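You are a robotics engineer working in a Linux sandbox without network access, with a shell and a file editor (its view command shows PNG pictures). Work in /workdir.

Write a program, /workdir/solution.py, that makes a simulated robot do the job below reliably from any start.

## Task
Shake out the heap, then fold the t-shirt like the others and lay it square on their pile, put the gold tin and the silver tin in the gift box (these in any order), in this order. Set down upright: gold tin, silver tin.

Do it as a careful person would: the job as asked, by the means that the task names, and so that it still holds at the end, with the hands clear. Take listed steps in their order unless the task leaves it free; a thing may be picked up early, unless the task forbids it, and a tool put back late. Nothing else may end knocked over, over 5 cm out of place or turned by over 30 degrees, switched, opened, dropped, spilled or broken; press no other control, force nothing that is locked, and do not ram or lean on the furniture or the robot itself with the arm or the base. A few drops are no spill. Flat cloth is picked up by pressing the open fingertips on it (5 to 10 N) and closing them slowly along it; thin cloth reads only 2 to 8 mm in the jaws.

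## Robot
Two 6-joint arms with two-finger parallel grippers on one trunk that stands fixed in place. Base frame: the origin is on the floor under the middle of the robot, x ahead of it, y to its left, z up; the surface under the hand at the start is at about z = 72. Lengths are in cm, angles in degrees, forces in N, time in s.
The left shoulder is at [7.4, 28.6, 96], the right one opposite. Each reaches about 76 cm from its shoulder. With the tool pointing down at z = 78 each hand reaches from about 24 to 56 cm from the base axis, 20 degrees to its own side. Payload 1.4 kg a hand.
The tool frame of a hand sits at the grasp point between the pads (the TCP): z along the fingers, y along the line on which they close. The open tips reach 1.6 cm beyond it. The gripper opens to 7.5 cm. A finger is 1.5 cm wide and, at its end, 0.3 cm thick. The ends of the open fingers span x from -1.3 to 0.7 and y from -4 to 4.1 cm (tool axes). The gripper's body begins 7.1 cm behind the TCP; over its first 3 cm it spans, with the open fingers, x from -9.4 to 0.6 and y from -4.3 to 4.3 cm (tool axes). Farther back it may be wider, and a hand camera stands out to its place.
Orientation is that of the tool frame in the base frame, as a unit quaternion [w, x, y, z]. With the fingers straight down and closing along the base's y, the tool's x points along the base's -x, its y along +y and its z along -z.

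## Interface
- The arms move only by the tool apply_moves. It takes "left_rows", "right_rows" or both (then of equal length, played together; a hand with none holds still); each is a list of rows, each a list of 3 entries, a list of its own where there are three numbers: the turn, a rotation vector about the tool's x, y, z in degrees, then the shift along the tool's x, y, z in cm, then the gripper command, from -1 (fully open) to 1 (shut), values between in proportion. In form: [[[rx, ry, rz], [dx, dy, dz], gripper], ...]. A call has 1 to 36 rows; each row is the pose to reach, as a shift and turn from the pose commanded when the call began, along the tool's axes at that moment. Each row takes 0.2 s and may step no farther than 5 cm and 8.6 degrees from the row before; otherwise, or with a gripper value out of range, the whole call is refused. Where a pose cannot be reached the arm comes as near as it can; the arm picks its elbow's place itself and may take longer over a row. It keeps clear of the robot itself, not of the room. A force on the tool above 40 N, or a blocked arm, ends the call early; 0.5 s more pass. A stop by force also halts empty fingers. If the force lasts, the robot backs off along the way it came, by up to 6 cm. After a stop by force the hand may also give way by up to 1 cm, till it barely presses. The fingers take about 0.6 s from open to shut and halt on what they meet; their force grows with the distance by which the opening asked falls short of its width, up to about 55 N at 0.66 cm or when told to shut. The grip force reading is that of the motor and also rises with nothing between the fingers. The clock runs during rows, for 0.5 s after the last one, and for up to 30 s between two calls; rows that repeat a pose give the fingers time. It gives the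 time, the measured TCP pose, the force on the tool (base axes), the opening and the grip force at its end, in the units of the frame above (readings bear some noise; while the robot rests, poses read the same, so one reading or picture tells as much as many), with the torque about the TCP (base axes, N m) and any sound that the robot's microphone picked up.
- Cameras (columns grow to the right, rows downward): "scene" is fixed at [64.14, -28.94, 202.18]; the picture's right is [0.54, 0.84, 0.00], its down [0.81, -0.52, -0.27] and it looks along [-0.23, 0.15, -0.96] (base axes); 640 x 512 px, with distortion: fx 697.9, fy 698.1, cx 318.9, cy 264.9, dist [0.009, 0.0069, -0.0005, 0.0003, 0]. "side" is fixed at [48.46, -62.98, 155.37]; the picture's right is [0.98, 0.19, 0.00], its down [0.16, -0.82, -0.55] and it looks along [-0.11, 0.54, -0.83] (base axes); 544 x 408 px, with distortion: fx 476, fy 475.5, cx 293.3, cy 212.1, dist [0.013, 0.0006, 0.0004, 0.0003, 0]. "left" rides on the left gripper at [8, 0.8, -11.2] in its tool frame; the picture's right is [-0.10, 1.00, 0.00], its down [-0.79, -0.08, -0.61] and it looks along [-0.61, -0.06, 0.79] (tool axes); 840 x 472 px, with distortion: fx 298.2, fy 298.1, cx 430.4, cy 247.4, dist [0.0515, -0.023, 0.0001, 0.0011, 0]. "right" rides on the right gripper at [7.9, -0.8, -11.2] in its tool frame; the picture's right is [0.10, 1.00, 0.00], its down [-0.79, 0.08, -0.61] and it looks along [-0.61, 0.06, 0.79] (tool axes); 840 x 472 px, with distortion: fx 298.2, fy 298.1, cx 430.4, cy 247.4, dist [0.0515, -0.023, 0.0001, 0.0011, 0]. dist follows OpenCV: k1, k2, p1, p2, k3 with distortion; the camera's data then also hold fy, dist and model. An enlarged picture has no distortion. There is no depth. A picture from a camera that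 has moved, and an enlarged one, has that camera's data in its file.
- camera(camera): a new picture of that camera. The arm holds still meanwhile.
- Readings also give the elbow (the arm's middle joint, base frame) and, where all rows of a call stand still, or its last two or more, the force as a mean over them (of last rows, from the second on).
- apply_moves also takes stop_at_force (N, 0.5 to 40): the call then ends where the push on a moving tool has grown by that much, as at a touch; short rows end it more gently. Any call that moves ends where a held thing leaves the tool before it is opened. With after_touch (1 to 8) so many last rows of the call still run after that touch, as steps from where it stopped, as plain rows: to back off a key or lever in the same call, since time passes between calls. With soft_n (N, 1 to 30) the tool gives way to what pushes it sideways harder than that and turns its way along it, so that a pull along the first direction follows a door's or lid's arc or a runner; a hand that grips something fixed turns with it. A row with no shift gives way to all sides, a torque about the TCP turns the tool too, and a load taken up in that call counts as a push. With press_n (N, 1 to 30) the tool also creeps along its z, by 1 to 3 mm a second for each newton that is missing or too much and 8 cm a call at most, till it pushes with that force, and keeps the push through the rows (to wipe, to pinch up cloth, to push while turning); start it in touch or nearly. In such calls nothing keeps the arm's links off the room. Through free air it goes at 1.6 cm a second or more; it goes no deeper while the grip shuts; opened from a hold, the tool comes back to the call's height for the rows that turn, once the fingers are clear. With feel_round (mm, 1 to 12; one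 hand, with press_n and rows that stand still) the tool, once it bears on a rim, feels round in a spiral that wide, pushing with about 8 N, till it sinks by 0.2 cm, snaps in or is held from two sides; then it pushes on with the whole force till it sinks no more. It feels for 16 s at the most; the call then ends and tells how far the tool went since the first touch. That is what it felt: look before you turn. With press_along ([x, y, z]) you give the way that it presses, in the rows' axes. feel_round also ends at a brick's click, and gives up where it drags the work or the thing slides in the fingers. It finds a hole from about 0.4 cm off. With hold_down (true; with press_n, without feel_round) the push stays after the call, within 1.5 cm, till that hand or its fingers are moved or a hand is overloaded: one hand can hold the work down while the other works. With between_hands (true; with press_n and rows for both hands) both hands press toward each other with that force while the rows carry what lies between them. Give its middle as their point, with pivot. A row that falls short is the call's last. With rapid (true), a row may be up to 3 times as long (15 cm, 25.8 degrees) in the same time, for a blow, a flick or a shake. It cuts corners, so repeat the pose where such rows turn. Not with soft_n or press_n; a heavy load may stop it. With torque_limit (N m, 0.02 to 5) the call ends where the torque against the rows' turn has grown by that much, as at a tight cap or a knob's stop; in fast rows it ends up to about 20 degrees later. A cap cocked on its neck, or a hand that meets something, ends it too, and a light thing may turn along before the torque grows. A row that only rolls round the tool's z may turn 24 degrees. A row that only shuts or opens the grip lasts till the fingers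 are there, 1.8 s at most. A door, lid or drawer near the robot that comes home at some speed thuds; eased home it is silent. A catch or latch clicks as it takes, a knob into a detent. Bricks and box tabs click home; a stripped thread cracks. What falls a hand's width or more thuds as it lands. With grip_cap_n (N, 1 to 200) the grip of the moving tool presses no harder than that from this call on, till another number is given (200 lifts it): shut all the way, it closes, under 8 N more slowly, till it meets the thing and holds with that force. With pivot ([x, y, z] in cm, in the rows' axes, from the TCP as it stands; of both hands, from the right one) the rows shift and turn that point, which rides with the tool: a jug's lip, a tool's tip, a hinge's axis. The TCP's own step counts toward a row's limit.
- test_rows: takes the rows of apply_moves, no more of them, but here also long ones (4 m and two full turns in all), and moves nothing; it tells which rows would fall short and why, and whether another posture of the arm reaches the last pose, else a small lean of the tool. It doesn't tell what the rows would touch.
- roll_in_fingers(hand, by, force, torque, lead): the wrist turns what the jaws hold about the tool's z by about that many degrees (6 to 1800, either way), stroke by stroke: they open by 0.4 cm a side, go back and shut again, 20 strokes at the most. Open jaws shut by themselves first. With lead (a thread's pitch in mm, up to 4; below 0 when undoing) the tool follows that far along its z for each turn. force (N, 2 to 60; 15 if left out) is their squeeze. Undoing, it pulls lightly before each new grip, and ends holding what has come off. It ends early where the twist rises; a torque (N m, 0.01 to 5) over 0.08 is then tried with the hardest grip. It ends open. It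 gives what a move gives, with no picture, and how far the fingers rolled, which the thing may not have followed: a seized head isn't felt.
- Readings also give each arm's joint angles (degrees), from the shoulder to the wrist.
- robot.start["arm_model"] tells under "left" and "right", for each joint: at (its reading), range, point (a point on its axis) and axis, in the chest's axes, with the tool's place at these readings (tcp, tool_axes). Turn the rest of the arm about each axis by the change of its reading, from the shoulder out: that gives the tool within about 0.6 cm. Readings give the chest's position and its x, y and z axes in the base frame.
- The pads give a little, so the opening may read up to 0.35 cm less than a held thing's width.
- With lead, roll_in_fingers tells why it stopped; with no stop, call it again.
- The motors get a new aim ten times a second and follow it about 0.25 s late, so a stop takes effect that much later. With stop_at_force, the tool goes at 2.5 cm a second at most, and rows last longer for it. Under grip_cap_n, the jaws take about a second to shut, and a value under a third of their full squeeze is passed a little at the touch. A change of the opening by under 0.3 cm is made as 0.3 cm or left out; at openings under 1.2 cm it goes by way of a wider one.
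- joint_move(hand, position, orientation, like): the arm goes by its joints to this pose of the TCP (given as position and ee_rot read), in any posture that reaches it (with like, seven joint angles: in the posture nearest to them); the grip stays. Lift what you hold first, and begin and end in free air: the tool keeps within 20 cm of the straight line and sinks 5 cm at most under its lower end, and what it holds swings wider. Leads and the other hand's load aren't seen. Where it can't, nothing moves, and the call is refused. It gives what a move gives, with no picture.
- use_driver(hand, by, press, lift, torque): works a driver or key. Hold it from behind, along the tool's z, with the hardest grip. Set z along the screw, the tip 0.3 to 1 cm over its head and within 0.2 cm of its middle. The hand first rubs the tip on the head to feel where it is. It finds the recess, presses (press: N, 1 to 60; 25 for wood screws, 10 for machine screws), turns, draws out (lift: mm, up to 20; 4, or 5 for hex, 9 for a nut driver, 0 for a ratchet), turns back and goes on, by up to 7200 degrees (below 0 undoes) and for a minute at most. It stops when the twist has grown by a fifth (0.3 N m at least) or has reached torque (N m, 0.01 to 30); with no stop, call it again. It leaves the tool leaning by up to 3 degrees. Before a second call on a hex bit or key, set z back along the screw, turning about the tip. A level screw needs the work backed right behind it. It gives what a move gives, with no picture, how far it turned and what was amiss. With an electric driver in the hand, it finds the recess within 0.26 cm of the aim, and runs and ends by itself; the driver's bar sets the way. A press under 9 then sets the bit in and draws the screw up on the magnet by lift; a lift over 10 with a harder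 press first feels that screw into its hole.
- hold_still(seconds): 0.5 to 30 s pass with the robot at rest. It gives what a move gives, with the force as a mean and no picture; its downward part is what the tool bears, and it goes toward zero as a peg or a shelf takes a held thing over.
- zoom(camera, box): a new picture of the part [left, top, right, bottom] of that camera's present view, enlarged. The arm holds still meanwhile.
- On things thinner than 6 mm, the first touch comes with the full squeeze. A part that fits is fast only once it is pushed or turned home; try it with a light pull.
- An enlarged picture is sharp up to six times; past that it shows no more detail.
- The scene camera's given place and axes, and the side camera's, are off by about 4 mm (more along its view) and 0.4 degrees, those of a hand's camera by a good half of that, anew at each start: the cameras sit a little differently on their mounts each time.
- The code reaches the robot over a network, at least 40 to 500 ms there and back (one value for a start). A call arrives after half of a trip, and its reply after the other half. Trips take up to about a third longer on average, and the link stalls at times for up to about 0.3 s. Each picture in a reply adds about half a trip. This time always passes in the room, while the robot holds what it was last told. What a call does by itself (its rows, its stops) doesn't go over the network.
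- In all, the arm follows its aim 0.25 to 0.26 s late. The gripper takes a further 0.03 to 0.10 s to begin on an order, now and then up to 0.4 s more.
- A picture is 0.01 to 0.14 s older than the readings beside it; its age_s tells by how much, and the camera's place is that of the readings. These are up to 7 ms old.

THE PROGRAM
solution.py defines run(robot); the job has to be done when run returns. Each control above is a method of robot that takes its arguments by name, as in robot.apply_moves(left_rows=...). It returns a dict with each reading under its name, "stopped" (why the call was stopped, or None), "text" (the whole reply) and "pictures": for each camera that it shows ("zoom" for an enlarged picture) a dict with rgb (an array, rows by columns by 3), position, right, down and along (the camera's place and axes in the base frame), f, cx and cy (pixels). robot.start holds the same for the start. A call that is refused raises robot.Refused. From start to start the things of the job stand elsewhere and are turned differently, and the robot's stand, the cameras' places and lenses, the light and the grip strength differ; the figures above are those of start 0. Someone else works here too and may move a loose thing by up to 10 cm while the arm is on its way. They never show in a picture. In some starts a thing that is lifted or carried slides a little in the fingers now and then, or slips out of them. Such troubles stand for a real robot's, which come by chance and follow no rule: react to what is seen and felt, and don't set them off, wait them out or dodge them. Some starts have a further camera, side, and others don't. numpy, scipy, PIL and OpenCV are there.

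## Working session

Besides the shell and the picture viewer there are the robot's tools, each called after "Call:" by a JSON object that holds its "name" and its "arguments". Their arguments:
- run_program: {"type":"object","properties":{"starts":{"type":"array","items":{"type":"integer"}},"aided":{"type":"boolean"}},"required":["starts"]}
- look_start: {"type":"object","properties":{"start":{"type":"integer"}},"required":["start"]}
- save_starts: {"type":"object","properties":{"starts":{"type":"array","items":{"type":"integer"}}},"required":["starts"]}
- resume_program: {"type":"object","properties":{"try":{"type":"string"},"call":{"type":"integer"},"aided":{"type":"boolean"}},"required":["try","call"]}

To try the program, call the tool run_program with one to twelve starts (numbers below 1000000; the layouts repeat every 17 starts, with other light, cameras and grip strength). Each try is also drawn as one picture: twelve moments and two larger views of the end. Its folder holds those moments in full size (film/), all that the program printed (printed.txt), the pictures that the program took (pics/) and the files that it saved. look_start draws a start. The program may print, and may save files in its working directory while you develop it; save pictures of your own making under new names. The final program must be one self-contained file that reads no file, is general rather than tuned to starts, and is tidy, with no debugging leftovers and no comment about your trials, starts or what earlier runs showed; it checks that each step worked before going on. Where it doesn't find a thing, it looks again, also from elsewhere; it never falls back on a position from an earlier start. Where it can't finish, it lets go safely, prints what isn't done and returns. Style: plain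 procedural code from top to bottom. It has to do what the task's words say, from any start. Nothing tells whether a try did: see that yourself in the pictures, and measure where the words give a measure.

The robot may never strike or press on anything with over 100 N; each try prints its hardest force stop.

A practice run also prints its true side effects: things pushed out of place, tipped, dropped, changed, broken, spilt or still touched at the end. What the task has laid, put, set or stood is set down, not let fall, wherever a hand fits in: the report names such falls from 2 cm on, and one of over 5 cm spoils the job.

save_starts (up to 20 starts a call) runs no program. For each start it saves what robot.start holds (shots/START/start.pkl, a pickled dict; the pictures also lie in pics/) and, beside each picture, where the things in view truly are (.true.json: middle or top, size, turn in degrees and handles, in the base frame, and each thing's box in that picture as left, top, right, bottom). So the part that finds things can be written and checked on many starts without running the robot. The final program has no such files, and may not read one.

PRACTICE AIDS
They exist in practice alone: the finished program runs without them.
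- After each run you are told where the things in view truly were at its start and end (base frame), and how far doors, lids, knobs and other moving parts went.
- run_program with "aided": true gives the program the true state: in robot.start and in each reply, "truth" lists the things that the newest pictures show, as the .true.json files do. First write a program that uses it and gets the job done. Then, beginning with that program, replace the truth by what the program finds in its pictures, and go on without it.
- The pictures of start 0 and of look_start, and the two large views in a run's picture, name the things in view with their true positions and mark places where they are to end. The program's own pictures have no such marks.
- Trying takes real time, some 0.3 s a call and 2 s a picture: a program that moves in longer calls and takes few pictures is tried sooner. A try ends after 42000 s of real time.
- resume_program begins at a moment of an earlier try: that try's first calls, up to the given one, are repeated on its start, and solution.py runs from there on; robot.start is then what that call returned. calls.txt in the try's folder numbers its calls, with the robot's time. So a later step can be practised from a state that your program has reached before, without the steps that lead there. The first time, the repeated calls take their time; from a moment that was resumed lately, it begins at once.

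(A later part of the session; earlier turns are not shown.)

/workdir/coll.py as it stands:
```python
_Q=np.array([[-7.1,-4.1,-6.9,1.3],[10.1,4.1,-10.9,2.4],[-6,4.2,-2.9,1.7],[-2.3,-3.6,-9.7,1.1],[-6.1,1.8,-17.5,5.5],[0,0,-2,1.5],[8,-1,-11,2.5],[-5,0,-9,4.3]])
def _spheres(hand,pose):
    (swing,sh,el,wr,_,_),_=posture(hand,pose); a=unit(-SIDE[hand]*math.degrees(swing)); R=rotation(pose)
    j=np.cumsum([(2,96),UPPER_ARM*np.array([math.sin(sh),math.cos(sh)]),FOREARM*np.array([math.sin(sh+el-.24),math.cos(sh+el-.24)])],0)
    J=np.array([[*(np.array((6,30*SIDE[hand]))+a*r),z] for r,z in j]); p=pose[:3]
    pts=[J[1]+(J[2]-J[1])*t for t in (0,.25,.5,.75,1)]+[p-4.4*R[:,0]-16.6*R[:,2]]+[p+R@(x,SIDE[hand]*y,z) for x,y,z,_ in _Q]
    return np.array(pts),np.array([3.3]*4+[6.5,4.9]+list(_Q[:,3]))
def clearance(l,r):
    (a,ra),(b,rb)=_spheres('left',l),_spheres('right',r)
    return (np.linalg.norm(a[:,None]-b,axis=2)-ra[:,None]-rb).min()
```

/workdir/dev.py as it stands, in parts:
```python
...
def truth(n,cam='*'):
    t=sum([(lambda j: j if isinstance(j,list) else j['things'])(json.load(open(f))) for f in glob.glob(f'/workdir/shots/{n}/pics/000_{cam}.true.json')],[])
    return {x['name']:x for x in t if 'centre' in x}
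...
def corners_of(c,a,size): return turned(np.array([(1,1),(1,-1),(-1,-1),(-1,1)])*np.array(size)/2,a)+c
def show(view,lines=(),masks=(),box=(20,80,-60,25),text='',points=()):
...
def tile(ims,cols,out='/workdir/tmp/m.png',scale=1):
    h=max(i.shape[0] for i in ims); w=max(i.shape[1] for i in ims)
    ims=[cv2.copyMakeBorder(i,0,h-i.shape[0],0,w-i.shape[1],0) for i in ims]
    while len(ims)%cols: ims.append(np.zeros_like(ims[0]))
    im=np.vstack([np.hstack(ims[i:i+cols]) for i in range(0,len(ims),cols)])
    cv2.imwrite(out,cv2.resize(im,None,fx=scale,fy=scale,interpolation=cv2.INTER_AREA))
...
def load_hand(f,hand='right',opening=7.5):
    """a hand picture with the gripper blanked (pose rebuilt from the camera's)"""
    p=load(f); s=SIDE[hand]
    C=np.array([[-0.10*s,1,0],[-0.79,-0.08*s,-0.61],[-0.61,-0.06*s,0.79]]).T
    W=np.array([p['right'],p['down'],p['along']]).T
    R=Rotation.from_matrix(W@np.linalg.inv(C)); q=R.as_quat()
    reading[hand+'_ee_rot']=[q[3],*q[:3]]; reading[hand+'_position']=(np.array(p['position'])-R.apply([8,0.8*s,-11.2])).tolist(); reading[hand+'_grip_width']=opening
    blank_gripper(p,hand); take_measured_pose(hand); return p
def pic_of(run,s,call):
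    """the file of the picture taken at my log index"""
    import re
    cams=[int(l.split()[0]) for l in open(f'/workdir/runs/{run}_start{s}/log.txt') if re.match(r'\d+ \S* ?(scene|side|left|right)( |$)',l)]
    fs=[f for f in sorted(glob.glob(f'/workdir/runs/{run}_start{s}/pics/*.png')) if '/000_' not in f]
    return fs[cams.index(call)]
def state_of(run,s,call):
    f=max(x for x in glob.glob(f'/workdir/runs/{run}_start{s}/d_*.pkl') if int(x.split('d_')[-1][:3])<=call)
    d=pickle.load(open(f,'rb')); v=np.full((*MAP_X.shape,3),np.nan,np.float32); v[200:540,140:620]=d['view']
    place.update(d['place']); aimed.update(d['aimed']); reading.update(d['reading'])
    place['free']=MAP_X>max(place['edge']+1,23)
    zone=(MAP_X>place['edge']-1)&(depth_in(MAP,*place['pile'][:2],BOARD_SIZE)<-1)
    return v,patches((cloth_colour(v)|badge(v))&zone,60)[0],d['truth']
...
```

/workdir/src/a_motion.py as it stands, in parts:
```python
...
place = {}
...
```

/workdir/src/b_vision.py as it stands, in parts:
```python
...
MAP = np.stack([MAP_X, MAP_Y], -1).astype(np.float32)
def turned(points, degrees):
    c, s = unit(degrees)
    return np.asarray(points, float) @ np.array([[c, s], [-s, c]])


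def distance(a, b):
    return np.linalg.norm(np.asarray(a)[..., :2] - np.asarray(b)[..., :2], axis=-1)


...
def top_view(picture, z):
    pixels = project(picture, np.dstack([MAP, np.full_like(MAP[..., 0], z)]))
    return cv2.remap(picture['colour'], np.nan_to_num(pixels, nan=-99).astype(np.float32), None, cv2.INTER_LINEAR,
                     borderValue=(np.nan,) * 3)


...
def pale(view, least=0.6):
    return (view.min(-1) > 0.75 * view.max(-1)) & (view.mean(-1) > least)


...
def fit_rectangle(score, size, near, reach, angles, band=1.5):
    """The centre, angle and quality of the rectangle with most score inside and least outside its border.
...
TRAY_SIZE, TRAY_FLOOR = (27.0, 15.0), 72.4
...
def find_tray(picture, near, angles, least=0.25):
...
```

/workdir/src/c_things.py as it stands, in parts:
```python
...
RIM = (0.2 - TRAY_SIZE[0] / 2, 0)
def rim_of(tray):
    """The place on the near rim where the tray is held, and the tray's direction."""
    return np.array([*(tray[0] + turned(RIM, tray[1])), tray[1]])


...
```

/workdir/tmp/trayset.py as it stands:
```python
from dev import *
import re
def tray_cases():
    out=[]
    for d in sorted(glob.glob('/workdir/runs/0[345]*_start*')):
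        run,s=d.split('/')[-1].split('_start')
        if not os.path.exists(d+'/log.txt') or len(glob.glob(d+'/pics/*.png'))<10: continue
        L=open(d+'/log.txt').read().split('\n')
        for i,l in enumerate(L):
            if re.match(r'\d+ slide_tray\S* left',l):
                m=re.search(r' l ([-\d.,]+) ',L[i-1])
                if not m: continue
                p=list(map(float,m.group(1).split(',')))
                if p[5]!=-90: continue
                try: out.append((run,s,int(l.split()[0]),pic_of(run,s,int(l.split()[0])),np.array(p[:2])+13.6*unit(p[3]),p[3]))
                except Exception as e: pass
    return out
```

```bash
cd /workdir && cat tmp/col.py; cat mk.sh; cat clean.py; cat lg.sh ev.sh; cat dev.py; cat dry.py
```

```text
__name__='x'; exec(open('/workdir/tmp/reg.py').read())
def neck_near(view, near, downward):
    shade = np.where(teal(view), np.log(view[..., 1] + 0.05), np.nan).astype(np.float32)
    spots = near + grid(5)
    def rim(angle):
        inner, middle, outer = (sample(shade, spots + turned(unit(angle) * (r - SQ, r), downward)) for r in (R-.6, R, R+.6))
        return np.clip(np.nan_to_num(np.minimum(inner, outer) - middle), 0, CAP)
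    score = np.mean([cv2.dilate(rim(a), np.ones((3, 3))) for a in range(-80, 81, 8)], 0) * np.exp(-distance(spots, near) ** 2 / 150)
    return spots[score == score.max()][0], score.max()
R,SQ,CAP=map(float,sys.argv[1:4])
ims=[]
for run in('054','058'):
  for d in sorted(glob.glob(f'runs/{run}_start*')):
    s=int(d.split('start')[1])
    for o in looks(run,s):
        if 'side_lineright' not in o['fn']+o['hand']: continue
        view,sh,t=state_of(run,s,o['n']); _,a,_=straight_edge(sh,20)
        p=load_hand(pic_of(run,s,o['n']),o['hand']); c=np.round(o['spot']).astype(int)
        v=top_view(p,CLOTH); spot=o['spot']+o['mis']; near=spot+turned((-3,-11.5),a)
        q,sc=neck_near(v,near,a); print(s,o['n'],np.round(turned(q-spot,-a),1),'%.3f'%sc,end=' | ')
        arc=np.array([q+turned(unit(f)*(R-SQ,R),a) for f in range(-80,81,20)])
        im=cv2.resize(show(v**.7,box=(c[0]-8,c[0]+14,c[1]-22,c[1]+8),text=f"{s}:{o['n']}",points=[spot]),None,fx=2.3,fy=2.3)
        for w in arc: cv2.circle(im,(int((c[1]+8-w[1])*9.2),int((c[0]+14-w[0])*9.2)),1,(0,255,255),-1)
        ims.append(im)
tile(ims,6)
#!/bin/bash
cat src/[a-f]_*.py src/x_debug.py "$@" > solution.py && python3 -m py_compile solution.py
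"""writes the solution without any debugging statement"""
import ast,glob,re,sys
src=''.join(open(f).read() for f in sorted(glob.glob('/workdir/src/[a-f]_*.py')))
lines=src.split('\n'); drop=set()
for n in ast.walk(ast.parse(src)):
    if isinstance(n,ast.Expr) and isinstance(n.value,ast.Call) and getattr(n.value.func,'id','') in('log','dump','zoom'):
        drop|=set(range(n.lineno-1,n.end_lineno))
out='\n'.join(l for i,l in enumerate(lines) if i not in drop)
compile(out,'s','exec')
assert not re.search(r'\b(log|dump|zoom|which|TRUTH|START|shirt_truth)\(',out.replace('np.log(',''))
open(sys.argv[1] if len(sys.argv)>1 else '/workdir/solution.py','w').write(out); print(len(out.split('\n')),'lines')
#!/bin/bash
# lg.sh RUN START [from] [to]
awk -v a=${3:-0} -v b=${4:-9999} '/^[0-9]+ /{n=$1} n>=a&&n<=b' runs/$1_start$2/log.txt | sed -E 's/ scene \[\[.*/ scene/; s/<[a-z_<>]+//; s/ t=[0-9]+\/[0-9]+//; s/ (left|right) hand out of reach, approached as far as the arm can: row [0-9]+//; s/\|? ?stops so far.*N//' | grep -v "^    TEXT *$" | cut -c1-${W:-170}
#!/bin/bash
# ev.sh RUN starts... : one line of events per start
r=$1; shift
for s in "$@"; do echo -n "== $s: "; awk '/^[0-9]+ /{n=$1} /^(strip|LAID|collar|TROUBLE|swap|HALF|hem [0-9]|PACKET|HELD|ONPILE)/{print n, $0}' runs/${r}_start$s/log.txt | tr -d "',[]" | sed -E 's/([0-9])\.[0-9]+/\1/g; s/held //; s/tip //; s/strip/st/; s/LAID/L/; s/TROUBLE/!!/; s/the //g' | cut -c1-70 | paste -sd'|' | cut -c1-${W:-900}; done
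import os,json,glob,sys,pickle
import numpy as np, cv2
from PIL import Image
for _f in sorted(glob.glob('/workdir/src/[a-e]_*.py')): exec(open(_f).read())
def log(*a): LOGS.append(a)
LOGS=[]
def dump(*a,**k): pass
def load(f):
    p=json.load(open(f[:-4]+'.json')); p['rgb']=np.array(Image.open(f).convert('RGB')); p['colour']=balanced(p['rgb']); return p
def truth(n,cam='*'):
    t=sum([(lambda j: j if isinstance(j,list) else j['things'])(json.load(open(f))) for f in glob.glob(f'/workdir/shots/{n}/pics/000_{cam}.true.json')],[])
    return {x['name']:x for x in t if 'centre' in x}
SHOTS=sorted(int(d) for d in os.listdir('/workdir/shots'))
def fine(p,z,box,k=12):
    X_,Y_=np.meshgrid(np.arange(box[1],box[0],-1/k),np.arange(box[3],box[2],-1/k),indexing='ij')
    px=project(p,np.dstack([X_,Y_,np.full_like(X_,z)]))
    im=cv2.remap(p['rgb'],np.nan_to_num(px,nan=-99).astype(np.float32),None,cv2.INTER_CUBIC)[:,:,::-1].copy()
    for x in range(int(np.ceil(box[0]/5))*5,box[1],5):
        r=int((box[1]-x)*k); im[min(r,len(im)-1),::4]=(0,0,255); cv2.putText(im,str(x),(0,r),0,0.4,(0,0,255))
    for y in range(int(np.ceil(box[2]/5))*5,box[3],5):
        c=min(int((box[3]-y)*k),im.shape[1]-1); im[::4,c]=(0,0,255); cv2.putText(im,str(y),(c,10),0,0.4,(0,0,255))
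    return im
def corners_of(c,a,size): return turned(np.array([(1,1),(1,-1),(-1,-1),(-1,1)])*np.array(size)/2,a)+c
def show(view,lines=(),masks=(),box=(20,80,-60,25),text='',points=()):
    im=np.clip(np.nan_to_num(view)*215,0,255).astype(np.uint8)[:,:,::-1].copy()
    px=lambda p:(int((p[1]+110)*PIXELS),int((p[0]+40)*PIXELS))
    for m,c in zip(masks,((0,255,255),(255,0,255),(0,128,255))):
        cv2.drawContours(im,cv2.findContours(m.astype(np.uint8),cv2.RETR_LIST,cv2.CHAIN_APPROX_NONE)[0],-1,c,1)
    for P in lines: cv2.polylines(im,[np.array([px(p) for p in P])],True,(0,0,255),1)
    for p in points:
        if p is not None: cv2.circle(im,px(p),3,(0,0,255),-1)
    a,b=px((box[0],box[2])),px((box[1],box[3]))
    im=im[a[1]:b[1],a[0]:b[0]][::-1,::-1].copy()
    cv2.putText(im,text,(2,12),0,0.42,(255,0,0),1); return im
def tile(ims,cols,out='/workdir/tmp/m.png',scale=1):
    h=max(i.shape[0] for i in ims); w=max(i.shape[1] for i in ims)
    ims=[cv2.copyMakeBorder(i,0,h-i.shape[0],0,w-i.shape[1],0) for i in ims]
    while len(ims)%cols: ims.append(np.zeros_like(ims[0]))
    im=np.vstack([np.hstack(ims[i:i+cols]) for i in range(0,len(ims),cols)])
    cv2.imwrite(out,cv2.resize(im,None,fx=scale,fy=scale,interpolation=cv2.INTER_AREA))
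exec(open('/workdir/coll.py').read())
def load_hand(f,hand='right',opening=7.5):
    """a hand picture with the gripper blanked (pose rebuilt from the camera's)"""
    p=load(f); s=SIDE[hand]
    C=np.array([[-0.10*s,1,0],[-0.79,-0.08*s,-0.61],[-0.61,-0.06*s,0.79]]).T
    W=np.array([p['right'],p['down'],p['along']]).T
    R=Rotation.from_matrix(W@np.linalg.inv(C)); q=R.as_quat()
    reading[hand+'_ee_rot']=[q[3],*q[:3]]; reading[hand+'_position']=(np.array(p['position'])-R.apply([8,0.8*s,-11.2])).tolist(); reading[hand+'_grip_width']=opening
    blank_gripper(p,hand); take_measured_pose(hand); return p
def pic_of(run,s,call):
    """the file of the picture taken at my log index"""
    import re
    cams=[int(l.split()[0]) for l in open(f'/workdir/runs/{run}_start{s}/log.txt') if re.match(r'\d+ \S* ?(scene|side|left|right)( |$)',l)]
    fs=[f for f in sorted(glob.glob(f'/workdir/runs/{run}_start{s}/pics/*.png')) if '/000_' not in f]
    return fs[cams.index(call)]
def state_of(run,s,call):
    f=max(x for x in glob.glob(f'/workdir/runs/{run}_start{s}/d_*.pkl') if int(x.split('d_')[-1][:3])<=call)
    d=pickle.load(open(f,'rb')); v=np.full((*MAP_X.shape,3),np.nan,np.float32); v[200:540,140:620]=d['view']
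    place.update(d['place']); aimed.update(d['aimed']); reading.update(d['reading'])
    place['free']=MAP_X>max(place['edge']+1,23)
    zone=(MAP_X>place['edge']-1)&(depth_in(MAP,*place['pile'][:2],BOARD_SIZE)<-1)
    return v,patches((cloth_colour(v)|badge(v))&zone,60)[0],d['truth']
START=0
"""kinematic dry run of the cloth stages with made-up pictures"""
exec(open('/workdir/dev.py').read())
def which(p): return None
shirt_truth=dict; TRUTH={}
class Fake:
    t=0
    def apply_moves(s,rapid=False,**k):
        import sys
        f=sys._getframe(1); names=[]
        while f:
            if f.f_code.co_name not in('play','move','go','carry'): names.append('%s:%d'%(f.f_code.co_name,f.f_lineno))
            f=f.f_back
        s.name=names[0]; r={'stopped':None,'text':''}
        for h in HANDS:
            a=(np.zeros(3),Rotation.identity()); m=3 if rapid else 1
            for rv,d,g in k.get(h+'_rows',[]):
                b=(np.array(d),Rotation.from_rotvec(rv,degrees=True))
                assert np.linalg.norm(b[0]-a[0])<=5*m and np.degrees((a[1].inv()*b[1]).magnitude())<=8.6*m,(names,h)
                a=b
            q=Rotation.from_matrix(rotation(aimed[h])).as_quat()
            r[h+'_position']=aimed[h][:3].tolist(); r[h+'_ee_rot']=[q[3],*q[:3]]; r[h+'_grip_width']=max(.3,aimed[h][6]); r[h+'_ft_force']=[0,0,0]
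        s.t+=.2*len(next(v for n,v in k.items() if n.endswith('rows')))+.8
        return r
_play=play
def play(robot,rows,**o):
    n=len(next(iter(rows.values()))); full={h:rows.get(h,[aimed[h].copy()]*n) for h in HANDS}
    ok=_play(robot,rows,**o)
    c=[clearance(l,r) for l,r in zip(full['left'],full['right'])]; k=int(np.argmin(c))
    if c[k]<2.5: print(robot.name,'CLEAR %.1f'%c[k],full['left'][k].round(),full['right'][k].round())
    for h in rows:
        m=[joint_margin(h,p) for p in rows[h]]; k=int(np.argmin(m))
        if m[k]<1.5: print(robot.name,'REACH',h,'%.1f'%m[k],rows[h][k].round())
    return ok
HALF=[(0,0.9),(3.3,0.7),(5.1,0),(6,1.2),(14,4.6),(26,11.6),(21,20.9),(17.3,20.5),(17.3,24)]
def synth(collar,a,half=HALF,mark=True):
    P=np.array(half+[(-u,v) for u,v in half[::-1]]); P=turned(P[:,::-1],a)+collar
    m=cv2.fillPoly(np.zeros(MAP_X.shape,np.uint8),[np.int32((P-MAP[0,0])*PIXELS)[:,::-1]],1)>0
    v=np.where(m[...,None],(.15,.45,.45),1.).astype(np.float32)
    if mark: v[depth_in(MAP,collar+21.6*unit(a),a+45,(6,6))>0]=(.9,.7,.35)
    if mark: v[depth_in(MAP,collar+15.6*unit(a),a,(2.4,13.7))>0]=(.9,.9,.8)
    return v,m
queue=[]
def see_shirt(robot,level=0): return queue.pop(0)
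def zoom(*a): pass
top_view=zoom
def measure_misfit(*a,**k): return np.zeros(2)
def snap(*a): pass
def reset(edge,middle):
    R=Fake(); place.update(edge=edge,middle=middle,free=MAP_X>max(edge+1,23)); place.pop('pile home',0)
    for h in HANDS: aimed[h]=parked(h,7.5)
    reading.update(R.apply_moves(left_rows=[]))
    return R
if __name__=='__main__':
  for edge,m in((33.7,-17),(18.7,-10),(28.5,-13)):
    print('---',edge,m); R=reset(edge,m)
    box=lambda c,a,s:(lambda k:(np.where(k[...,None],(.15,.45,.45),1.),k))(depth_in(MAP,c,a,s)>0)
    queue[:]=[box((48,-38),0,(15,15)),box((44,m-3),0,(6,60))]
    take_heap(R); take_far_corners(R); queue[:]=[0]; spread(R,pull_taut(R),np.clip(edge+35,61,67),41)
    near=max(edge+7,31); carry(R,abreast((near-1,m),80,52),abreast((near,m),76,51))
    let_go(R,*HANDS); pinch(R,None,{h:on_table(h,np.array([57,m+15.5*SIDE[h]])) for h in HANDS})
    queue[:]=[0,box((46,m+7),-20,(27,24)),box((46,m+2),0,(24,24)),0]; up=lambda:carry(R,lifted(8,*HANDS),abreast((48,m),123,32.6)); up(); spread(R,32.6,61,49); swap_hands(R); up(); spread(R,32.6,61,49)
    open_out=lambda r:np.array([np.clip(edge+29,59,62),m])
    c=np.array((max(edge+14,44),m+12)); PK=[(0,0),(10.7,0),(10.7,24.4)]
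    queue[:]=[synth(np.array([62,m]),180,mark=False)]*2+[synth(np.array([max(56.5,edge+24.5)+.5,m+4.5])-24*unit(20),20),synth(c+12.2*unit(ASLANT),ASLANT+180,PK)]
    fold_on_table(R); print('t',R.t)
  print(LOGS[-4:])
  for edge,m,pile in((33.7,-17,(56.3,-74.2,13)),(18.7,-10,(38.8,-77.5,-20)),(28.5,-17,(46,-82,0)),(23,-10,(46,-60,-21))):
    print('--- pile',edge,m); R=reset(edge,m); place['pile']=home=(np.array(pile[:2]),pile[2])
    find_board=lambda p,b,l=1:(l and print(' ',np.round(b[0]),round(b[1]),end=''),b)[1]; find_pile=lambda *a:None
    hitch_depth=lambda *a:0; place['things']=np.array([(39,m+29 if m<-12 else 40.)]); touch_down=lambda r,h,p:move(r,{h:p})*0
    fetch_board(R,(0,m+12))
    c=np.array((max(edge+14,44),m+12)); queue[:]=[synth(c+12.2*unit(ASLANT),ASLANT+180,[(0,0),(10.7,0),(10.7,24.4)])]*2
    see_pile=lambda r,c,z:synth(place['pile'][0]+12.2*unit(place['pile'][1]),place['pile'][1]+180,PK)
    pk=see_packet(R); lay_on_pile(R); take_packet(R,*pk[:4]); set_down(R); take_off_pile(R); put_board_back(R); print('t',R.t)
```

```bash
cd /workdir && W=200 ./lg.sh 058 72 112 135; python3 - <<'E'
exec(open('/workdir/dev.py').read())
v,sh,t=state_of('058',72,114); print(place['edge'],place['middle'],place['tray'],place['things'][:,1].min(), place['things'][np.argmin(place['things'][:,1])])
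print({k:(x['centre'],x.get('size'),x.get('yaw')) for k,x in truth(4).items() if 'reader' in k or 'wafer' in k})
E
```

```text
112 let_go l 50.4,2.9,85.2,-33,14,-37 e-0.7,0.4,-1.5 2° F1,-1,-1 w2.99 | r 60.0,-27.9,84.5,3,8,107 e0.1,0.1,-1.0 2° F-0,-0,-1 w3.03
113 park l 26.0,42.0,100.0,31,6,0 e-0.4,-0.7,2.1 2° F-0,0,-1 w2.99 | r 22.0,-54.0,100.0,-56,8,0 e0.1,0.5,1.6 2° F0,0,-0 w3.03
114 see_shirt scene
HALF [56.6, -8.9] 23.42 31.78 [22.12, 24.5, 22.38]
word [2.5, 13.7] 208.26 203.42
side line [52.4, 1.3] [48.2, -12.7]
115 pinch l 49.7,0.1,78.8,23,22,0 e0.8,0.4,0.1 2° F0,-0,-0 w7.48
116 measure_misfit left
misfit left [50.3, 0.3] [3.5, -1.2] 49.99
117 pinch l 53.2,-1.1,77.0,23,28,0 e-0.0,0.5,-0.5 1° F-1,2,0 w6.97
118 pinch l 53.2,-1.1,76.3,23,28,0 e0.1,-0.3,-0.8 1° F0,-1,0 w0.24
119 carry l 53.6,-0.4,75.2,-65,32,55 e-0.2,0.2,0.7 2° F-3,1,1 w0.24
120 pinch r 34.6,-6.4,78.8,23,25,0 e0.3,-0.3,-0.4 1° F-0,0,1 w7.48
121 measure_misfit right
misfit right [35.2, -6.2] [-0.5, -0.0] 25.09
122 pinch r 34.1,-6.4,77.0,23,25,0 e-0.2,-0.2,0.0 1° F0,0,2 w6.97
123 pinch r 34.1,-6.4,76.3,23,25,0 e-0.4,-0.7,-1.2 2° F1,1,-1 w0.68
124 carry l 48.5,5.5,100.7,-35,32,95 e0.0,-0.9,-0.8 2° F2,-2,0 w0.24 | r 40.1,-10.6,100.7,54,27,6 e0.2,0.9,0.5 2° F0,0,0 w0.65
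125 carry l 45.4,6.7,105.7,-35,32,110 e-0.1,-0.3,-0.1 2° F1,-1,-1 w0.24 | r 41.0,-11.1,105.7,44,27,31 e0.2,0.0,-0.5 2° F1,-1,-0 w0.65
126 carry l 62.3,2.2,94.5,-35,40,110 e-0.7,0.7,0.7 3° F-3,-0,0 w0.24 | r 58.1,-15.8,94.7,50,31,25 e-0.6,-0.1,0.6 2° F-2,0,-2 w0.65
127 carry l 41.0,7.7,77.3,-35,19,110 e0.9,0.5,-0.6 2° F1,0,-1 w0.24 | r 36.9,-10.1,77.2,84,27,-9 e0.7,-0.6,-0.1 2° F2,1,-0 w0.65
128 carry l 41.0,7.7,76.0,-35,19,110 e0.2,-0.0,0.2 2° F0,-1,0 w0.24 | r 36.9,-10.1,75.9,84,27,-9 e0.2,0.2,0.7 1° F-0,-0,1 w0.65
129 leave_folded l 41.2,7.7,76.2,-35,19,110 e0.0,-0.0,0.0 2° F2,-0,0 w0.24 | r 37.1,-9.9,76.6,84,27,-9 e0.0,0.0,0.0 1° F-0,-0,0 w0.65
130 leave_folded l 36.2,9.0,76.8,-35,19,110 e1.5,-0.9,1.3 4° F2,-1,3 w5.00 | r 32.0,-8.6,77.1,84,27,-9 e-0.4,-0.4,-0.9 2° F1,0,-0 w5.07
131 leave_folded l 39.7,7.6,84.0,-35,19,110 e-2.3,0.8,-1.9 2° F0,-0,-1 w5.03 | r 33.5,-9.5,82.3,84,27,-9 e-0.5,0.5,-0.3 2° F-0,0,1 w5.07
132 park l 26.0,42.0,100.0,31,6,0 e-0.1,-1.0,1.8 2° F-1,-0,-0 w5.03 | r 22.0,-54.0,100.0,-56,8,0 e0.8,0.5,1.8 1° F-1,2,-2 w5.07
133 see_shirt scene
word [2.4, 9.6] -102.25 -105
PACKET [49.3, -2.1] -102.84 print -102.25 along -9.25 15.84 near -13.98 far 5.54 fill 82.5 crease 0.0
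134 zoom scene
135 zoom scene
TROUBLE the folded shirt is not square
23.409515286355337 -17.0 (array([70.  , 13.25]), -2.5, 0.4751545190811157) 8.5 [39.5  8.5]
{'barcode reader clear key': ([31.6, 18.8, 76.3], None, None), 'barcode reader power key': ([33.0, 21.2, 76.3], None, None), 'barcode reader': ([34.0, 19.0, 74.2], [15.1, 6.2, 4.4], -30.0)}
```

```bash
cd /workdir && W=200 ./lg.sh 058 60 8 60 | head -90; cat coll.py
```

```text
8 look_at right
margins [109.12]
9 look_at r 31.3,-58.7,101.0,-49,20,0 e0.4,0.1,-0.0 1° F-1,2,-2 w7.50
10 look_at right
margins [134.0]
11 park r 22.0,-54.0,100.0,-56,8,0 e0.3,-0.6,0.0 0° F1,-1,1 w7.50
12 slide_tray l 22.9,5.7,81.8,9,-11,-90 e0.2,-0.1,0.2 1° F-0,-0,0 w7.50
13 slide_tray left
14 slide_tray l 18.1,6.4,81.7,2,-16,-90 e2.9,-0.4,1.8 6° F0,0,0 w7.50
    TEXT  (row 1: the arm would meet the robot's body; short by 0.9 cm and 1.0 degrees)
15 slide_tray l 24.1,6.0,85.5,5,-23,-88 e-0.3,0.0,0.4 1° F-2,1,0 w7.50
16 slide_tray left
17 slide_tray l 22.0,6.5,81.8,10,-13,-90 e0.2,-0.3,0.5 1° F1,0,1 w7.50
18 slide_tray left
19 park l 26.0,42.0,100.0,31,6,0 e0.4,0.3,-0.8 2° F-0,-1,0 w7.50
20 locate_tray scene
tray [[35.8, 7.8], 9.0, 0.72] [61.0, 26.0, 0.0]
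21 slide_tray l 22.9,5.7,81.8,9,-11,-90 e-0.1,-0.2,0.7 1° F0,0,1 w7.50
22 slide_tray left
23 slide_tray l 18.1,6.3,81.7,2,-16,-90 e3.0,-0.3,1.9 6° F1,-0,0 w7.50
    TEXT  (row 1: the arm would meet the robot's body; short by 1.1 cm and 1.0 degrees)
24 slide_tray l 24.1,6.0,85.7,7,-22,-90 e-0.4,0.1,0.4 1° F-2,1,1 w7.50
25 slide_tray left
26 slide_tray l 22.0,6.4,81.8,10,-13,-90 e0.2,-0.3,0.5 1° F-0,-0,0 w7.50
27 slide_tray left
28 park l 26.0,42.0,100.0,31,6,0 e0.1,0.2,-0.8 1° F-1,-1,-1 w7.50
29 locate_tray scene
tray [[35.8, 7.8], 9.0, 0.72] [61.0, 26.0, 0.0]
30 slide_tray l 22.9,5.7,81.8,9,-11,-90 e-0.2,-0.1,0.7 1° F1,-0,0 w7.50
31 slide_tray left
32 slide_tray l 18.1,6.3,81.7,2,-16,-90 e2.9,-0.4,1.9 6° F0,-1,-0 w7.50
    TEXT  (row 1: the arm would meet the robot's body; short by 1.1 cm and 1.0 degrees)
33 slide_tray l 24.1,5.9,85.6,7,-23,-90 e-0.3,0.2,0.6 1° F-1,1,-0 w7.50
34 slide_tray left
35 slide_tray l 22.0,6.5,81.8,10,-13,-90 e0.3,-0.5,0.4 1° F1,-0,0 w7.50
36 slide_tray left
37 park l 26.0,42.0,100.0,31,6,0 e0.4,0.2,-0.7 1° F-0,-0,-0 w7.50
38 locate_tray scene
tray [[35.8, 7.8], 9.0, 0.72] [61.0, 26.0, 0.0]
39 slide_tray l 22.9,5.7,81.8,9,-11,-90 e-0.2,0.1,0.8 1° F0,-0,0 w7.50
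40 slide_tray left
41 slide_tray l 18.1,6.6,81.7,2,-16,-90 e2.9,-0.4,1.8 6° F1,-1,-1 w7.50
    TEXT  (row 1: the arm would meet the robot's body; short by 1.2 cm and 1.0 degrees)
42 slide_tray l 24.1,6.1,85.5,5,-23,-89 e-0.3,0.1,0.5 1° F-2,1,0 w7.50
43 slide_tray left
44 slide_tray l 22.0,6.6,81.8,10,-13,-90 e0.3,-0.4,0.5 1° F-0,0,1 w7.50
45 slide_tray left
46 park l 26.0,42.0,100.0,31,6,0 e-0.0,0.2,-1.0 1° F-1,-1,-1 w7.50
47 locate_tray scene
tray [[35.8, 7.8], 9.0, 0.72] [61.0, 26.0, 0.0]
48 slide_tray l 22.9,5.7,81.8,9,-11,-90 e0.1,-0.1,1.0 1° F0,1,1 w7.50
49 slide_tray left
50 slide_tray l 18.1,6.3,81.7,2,-16,-90 e3.0,-0.3,2.3 6° F1,-1,-1 w7.50
    TEXT  (row 1: the arm would meet the robot's body; short by 0.9 cm and 1.0 degrees)
51 slide_tray l 24.1,6.0,86.0,6,-23,-90 e-0.3,0.1,0.4 1° F-1,0,0 w7.50
52 slide_tray left
53 slide_tray l 22.0,6.6,81.8,10,-13,-90 e0.3,-0.5,0.3 2° F0,1,2 w7.50
54 slide_tray left
55 park l 26.0,42.0,100.0,31,6,0 e0.4,0.4,-0.9 2° F0,1,-1 w7.50
56 locate_tray scene
tray [[35.8, 7.8], 9.0, 0.72] [61.0, 26.0, 0.0]
57 slide_tray l 22.9,5.7,81.8,9,-11,-90 e-0.3,-0.1,1.0 1° F0,-0,1 w7.50
58 slide_tray left
59 slide_tray l 18.1,6.3,81.7,2,-16,-90 e2.9,-0.3,1.8 6° F0,-0,-2 w7.50
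    TEXT  (row 1: the arm would meet the robot's body; short by 1.2 cm and 1.0 degrees)
60 slide_tray l 24.0,6.0,85.6,5,-23,-88 e-0.2,-0.0,0.6 1° F-2,1,-1 w7.50
_Q=np.array([[-7.1,-4.1,-6.9,1.3],[10.1,4.1,-10.9,2.4],[-6,4.2,-2.9,1.7],[-2.3,-3.6,-9.7,1.1],[-6.1,1.8,-17.5,5.5],[0,0,-2,1.5],[8,-1,-11,2.5],[-5,0,-9,4.3]])
def _spheres(hand,pose):
    (swing,sh,el,wr,_,_),_=posture(hand,pose); a=unit(-SIDE[hand]*math.degrees(swing)); R=rotation(pose)
    j=np.cumsum([(2,96),UPPER_ARM*np.array([math.sin(sh),math.cos(sh)]),FOREARM*np.array([math.sin(sh+el-.24),math.cos(sh+el-.24)])],0)
    J=np.array([[*(np.array((6,30*SIDE[hand]))+a*r),z] for r,z in j]); p=pose[:3]
    pts=[J[1]+(J[2]-J[1])*t for t in (0,.25,.5,.75,1)]+[p-4.4*R[:,0]-16.6*R[:,2]]+[p+R@(x,SIDE[hand]*y,z) for x,y,z,_ in _Q]
    return np.array(pts),np.array([3.3]*4+[6.5,4.9]+list(_Q[:,3]))
def clearance(l,r):
    (a,ra),(b,rb)=_spheres('left',l),_spheres('right',r)
    return (np.linalg.norm(a[:,None]-b,axis=2)-ra[:,None]-rb).min()
```

```bash
cd /workdir && cat > tmp/t60.py <<'E'
exec(open('/workdir/dev.py').read())
ims=[]
for n,rim in ((13,(22.6,5.7,9)),(16,(17.7,6.4,2)),(18,(21.7,6.5,10))):
    p=load_hand(pic_of('058',60,n),'left'); rim=np.array(rim)
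    f=find_tray(p,rim[:2]-turned(RIM,rim[2]),np.arange(-40,41,5)+rim[2],0.14); print(f)
    ims.append(cv2.resize(show(top_view(p,72.7),[corners_of(f[0],f[1],TRAY_SIZE)],box=(5,60,-20,35)),None,fx=2,fy=2))
tile(ims,3)
E
python3 tmp/t60.py; cat tmp/tray1.py
```

```text
(array([31.  ,  6.75]), 1.5, 0.19725032150745392)
(array([34.75,  8.75]), 10.0, 0.17261682450771332)
(array([31.,  7.]), 0.0, 0.1815035045146942)
exec(open('/workdir/tmp/trayset.py').read())
ims=[];qs=[]
for run,s,c,f,near,a in tray_cases():
    p=load_hand(f,'left'); fit=find_tray(p,near,np.arange(-40,41,5)+a)
    qs.append((fit[2] if fit else 0,run,s,c))
    ims.append(show(top_view(p,72.7),[corners_of(*fit[:2],TRAY_SIZE)] if fit else [],box=(near[0]-22,near[0]+12,near[1]-15,near[1]+15),text=f'{run}:{s}:{c} %.2f'%qs[-1][0]))
o=np.argsort([q[0] for q in qs]); print(len(qs),[round(qs[i][0],2) for i in o])
tile([ims[i] for i in o[:28]],14)
```

View /workdir/tmp/m.png

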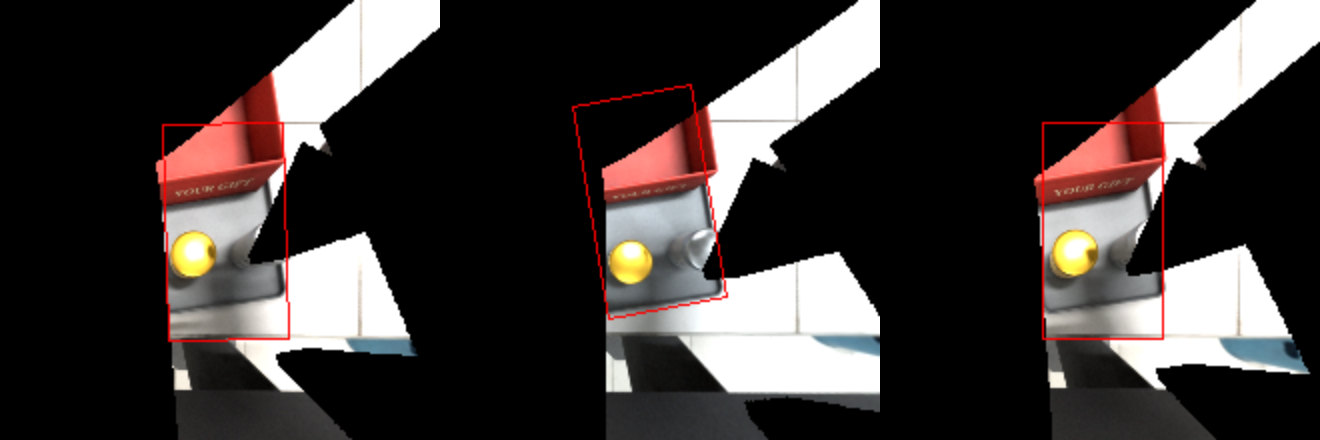

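```bash
cd /workdir && cat tmp/trayset.py; cat > tmp/tray2.py <<'E'
exec(open('/workdir/tmp/trayset.py').read())
def tray_score(picture, near):
    view = top_view(picture, TRAY_FLOOR + 0.3)
    around = view.mean(-1)[(distance(MAP, near) < 24) & pale(view, 0.3)]
    light = np.percentile(around, 70) if len(around) else 1
    return np.clip((0.68 - view.mean(-1) / light) / 0.15, -1, 1) * (view.min(-1) > 0.6 * view.max(-1))
ims=[];n=0
for run,s,c,f,near,a in tray_cases():
    p=load_hand(f,'left'); sc=tray_score(p,near); n+=1
    w=fit_rectangle(sc,TRAY_SIZE,near,12,np.arange(-40,41,5)+a); k=fit_rectangle(sc,TRAY_SIZE,near,2.5,[a])
    if distance(rim_of(w),rim_of(k))>1:
        ims.append(show(top_view(p,72.7),[corners_of(*w[:2],TRAY_SIZE)],box=(near[0]-22,near[0]+12,near[1]-17,near[1]+17),text=f'{run}:{s}:{c} %.2f'%(k[2]/w[2]),points=[rim_of(k)]))
print(n,len(ims)); tile(ims[:48],12)
E
time python3 tmp/tray2.py
```

```text
from dev import *
import re
def tray_cases():
    out=[]
    for d in sorted(glob.glob('/workdir/runs/0[345]*_start*')):
        run,s=d.split('/')[-1].split('_start')
        if not os.path.exists(d+'/log.txt') or len(glob.glob(d+'/pics/*.png'))<10: continue
        L=open(d+'/log.txt').read().split('\n')
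        for i,l in enumerate(L):
            if re.match(r'\d+ slide_tray\S* left',l):
                m=re.search(r' l ([-\d.,]+) ',L[i-1])
                if not m: continue
                p=list(map(float,m.group(1).split(',')))
                if p[5]!=-90: continue
                try: out.append((run,s,int(l.split()[0]),pic_of(run,s,int(l.split()[0])),np.array(p[:2])+13.6*unit(p[3]),p[3]))
                except Exception as e: pass
    return out
66 22
real	0m28.567s
user	0m27.513s
sys	0m0.798s
```

View /workdir/tmp/m.png

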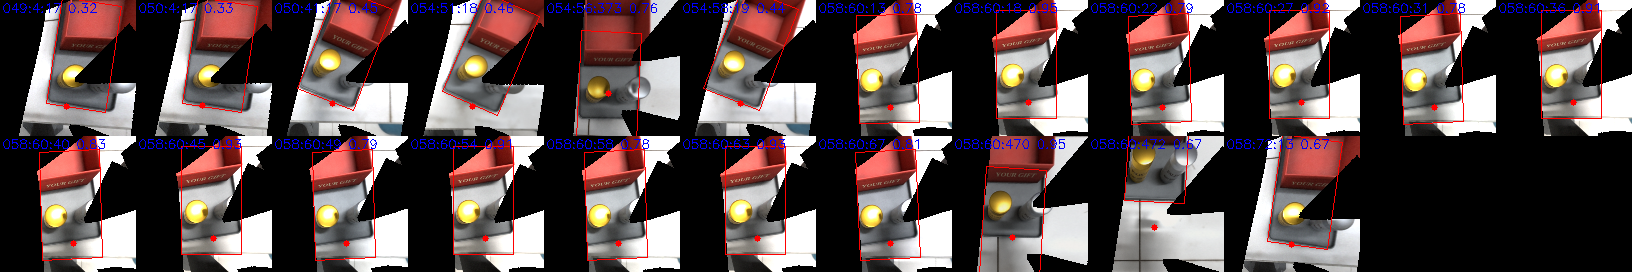

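```bash
cd /workdir && cat > tmp/tray2.py <<'E'
exec(open('/workdir/tmp/trayset.py').read())
def tray_score(picture, near,k):
    view = top_view(picture, TRAY_FLOOR + 0.3)
    shade = view.mean(-1)
    around = shade[(distance(MAP, near) < 24) & pale(view, 0.3)]
    light = np.percentile(around, 70) if len(around) else 1
    line = 1 - shade / cv2.morphologyEx(np.nan_to_num(shade) + 0.01, cv2.MORPH_CLOSE, np.ones((7, 7)))
    return (np.clip((0.68 - shade / light) / 0.15, -1, 1)+k*line) * (view.min(-1) > 0.6 * view.max(-1))
ims=[];n=0;Q=[]
for run,s,c,f,near,a in tray_cases():
    p=load_hand(f,'left'); n+=1
    w,k=(fit_rectangle(tray_score(p,near,k),TRAY_SIZE,near,12,np.arange(-40,41,5)+a) for k in (5,0)); Q.append(round(w[2],2))
    if distance(rim_of(w),rim_of(k))>.6 or s=='60':
        ims.append(show(top_view(p,72.7),[corners_of(*w[:2],TRAY_SIZE)],box=(near[0]-22,near[0]+12,near[1]-17,near[1]+17),text=f'{run}:{s}:{c} %.2f'%(w[2]),points=[rim_of(k)]))
print(n,len(ims),sorted(Q)); tile(ims[:48],12)
E
time python3 tmp/tray2.py
```

```text
66 21 [0.33, 0.35, 0.35, 0.35, 0.35, 0.36, 0.36, 0.36, 0.36, 0.36, 0.37, 0.37, 0.38, 0.38, 0.38, 0.38, 0.38, 0.38, 0.39, 0.39, 0.39, 0.4, 0.42, 0.43, 0.45, 0.46, 0.46, 0.46, 0.47, 0.48, 0.51, 0.51, 0.52, 0.53, 0.54, 0.54, 0.55, 0.55, 0.57, 0.57, 0.57, 0.59, 0.6, 0.6, 0.6, 0.61, 0.61, 0.62, 0.62, 0.62, 0.62, 0.62, 0.63, 0.66, 0.66, 0.66, 0.68, 0.68, 0.69, 0.7, 0.71, 0.71, 0.72, 0.73, 0.73, 0.76]
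real	0m48.263s
user	0m46.593s
sys	0m1.465s
```

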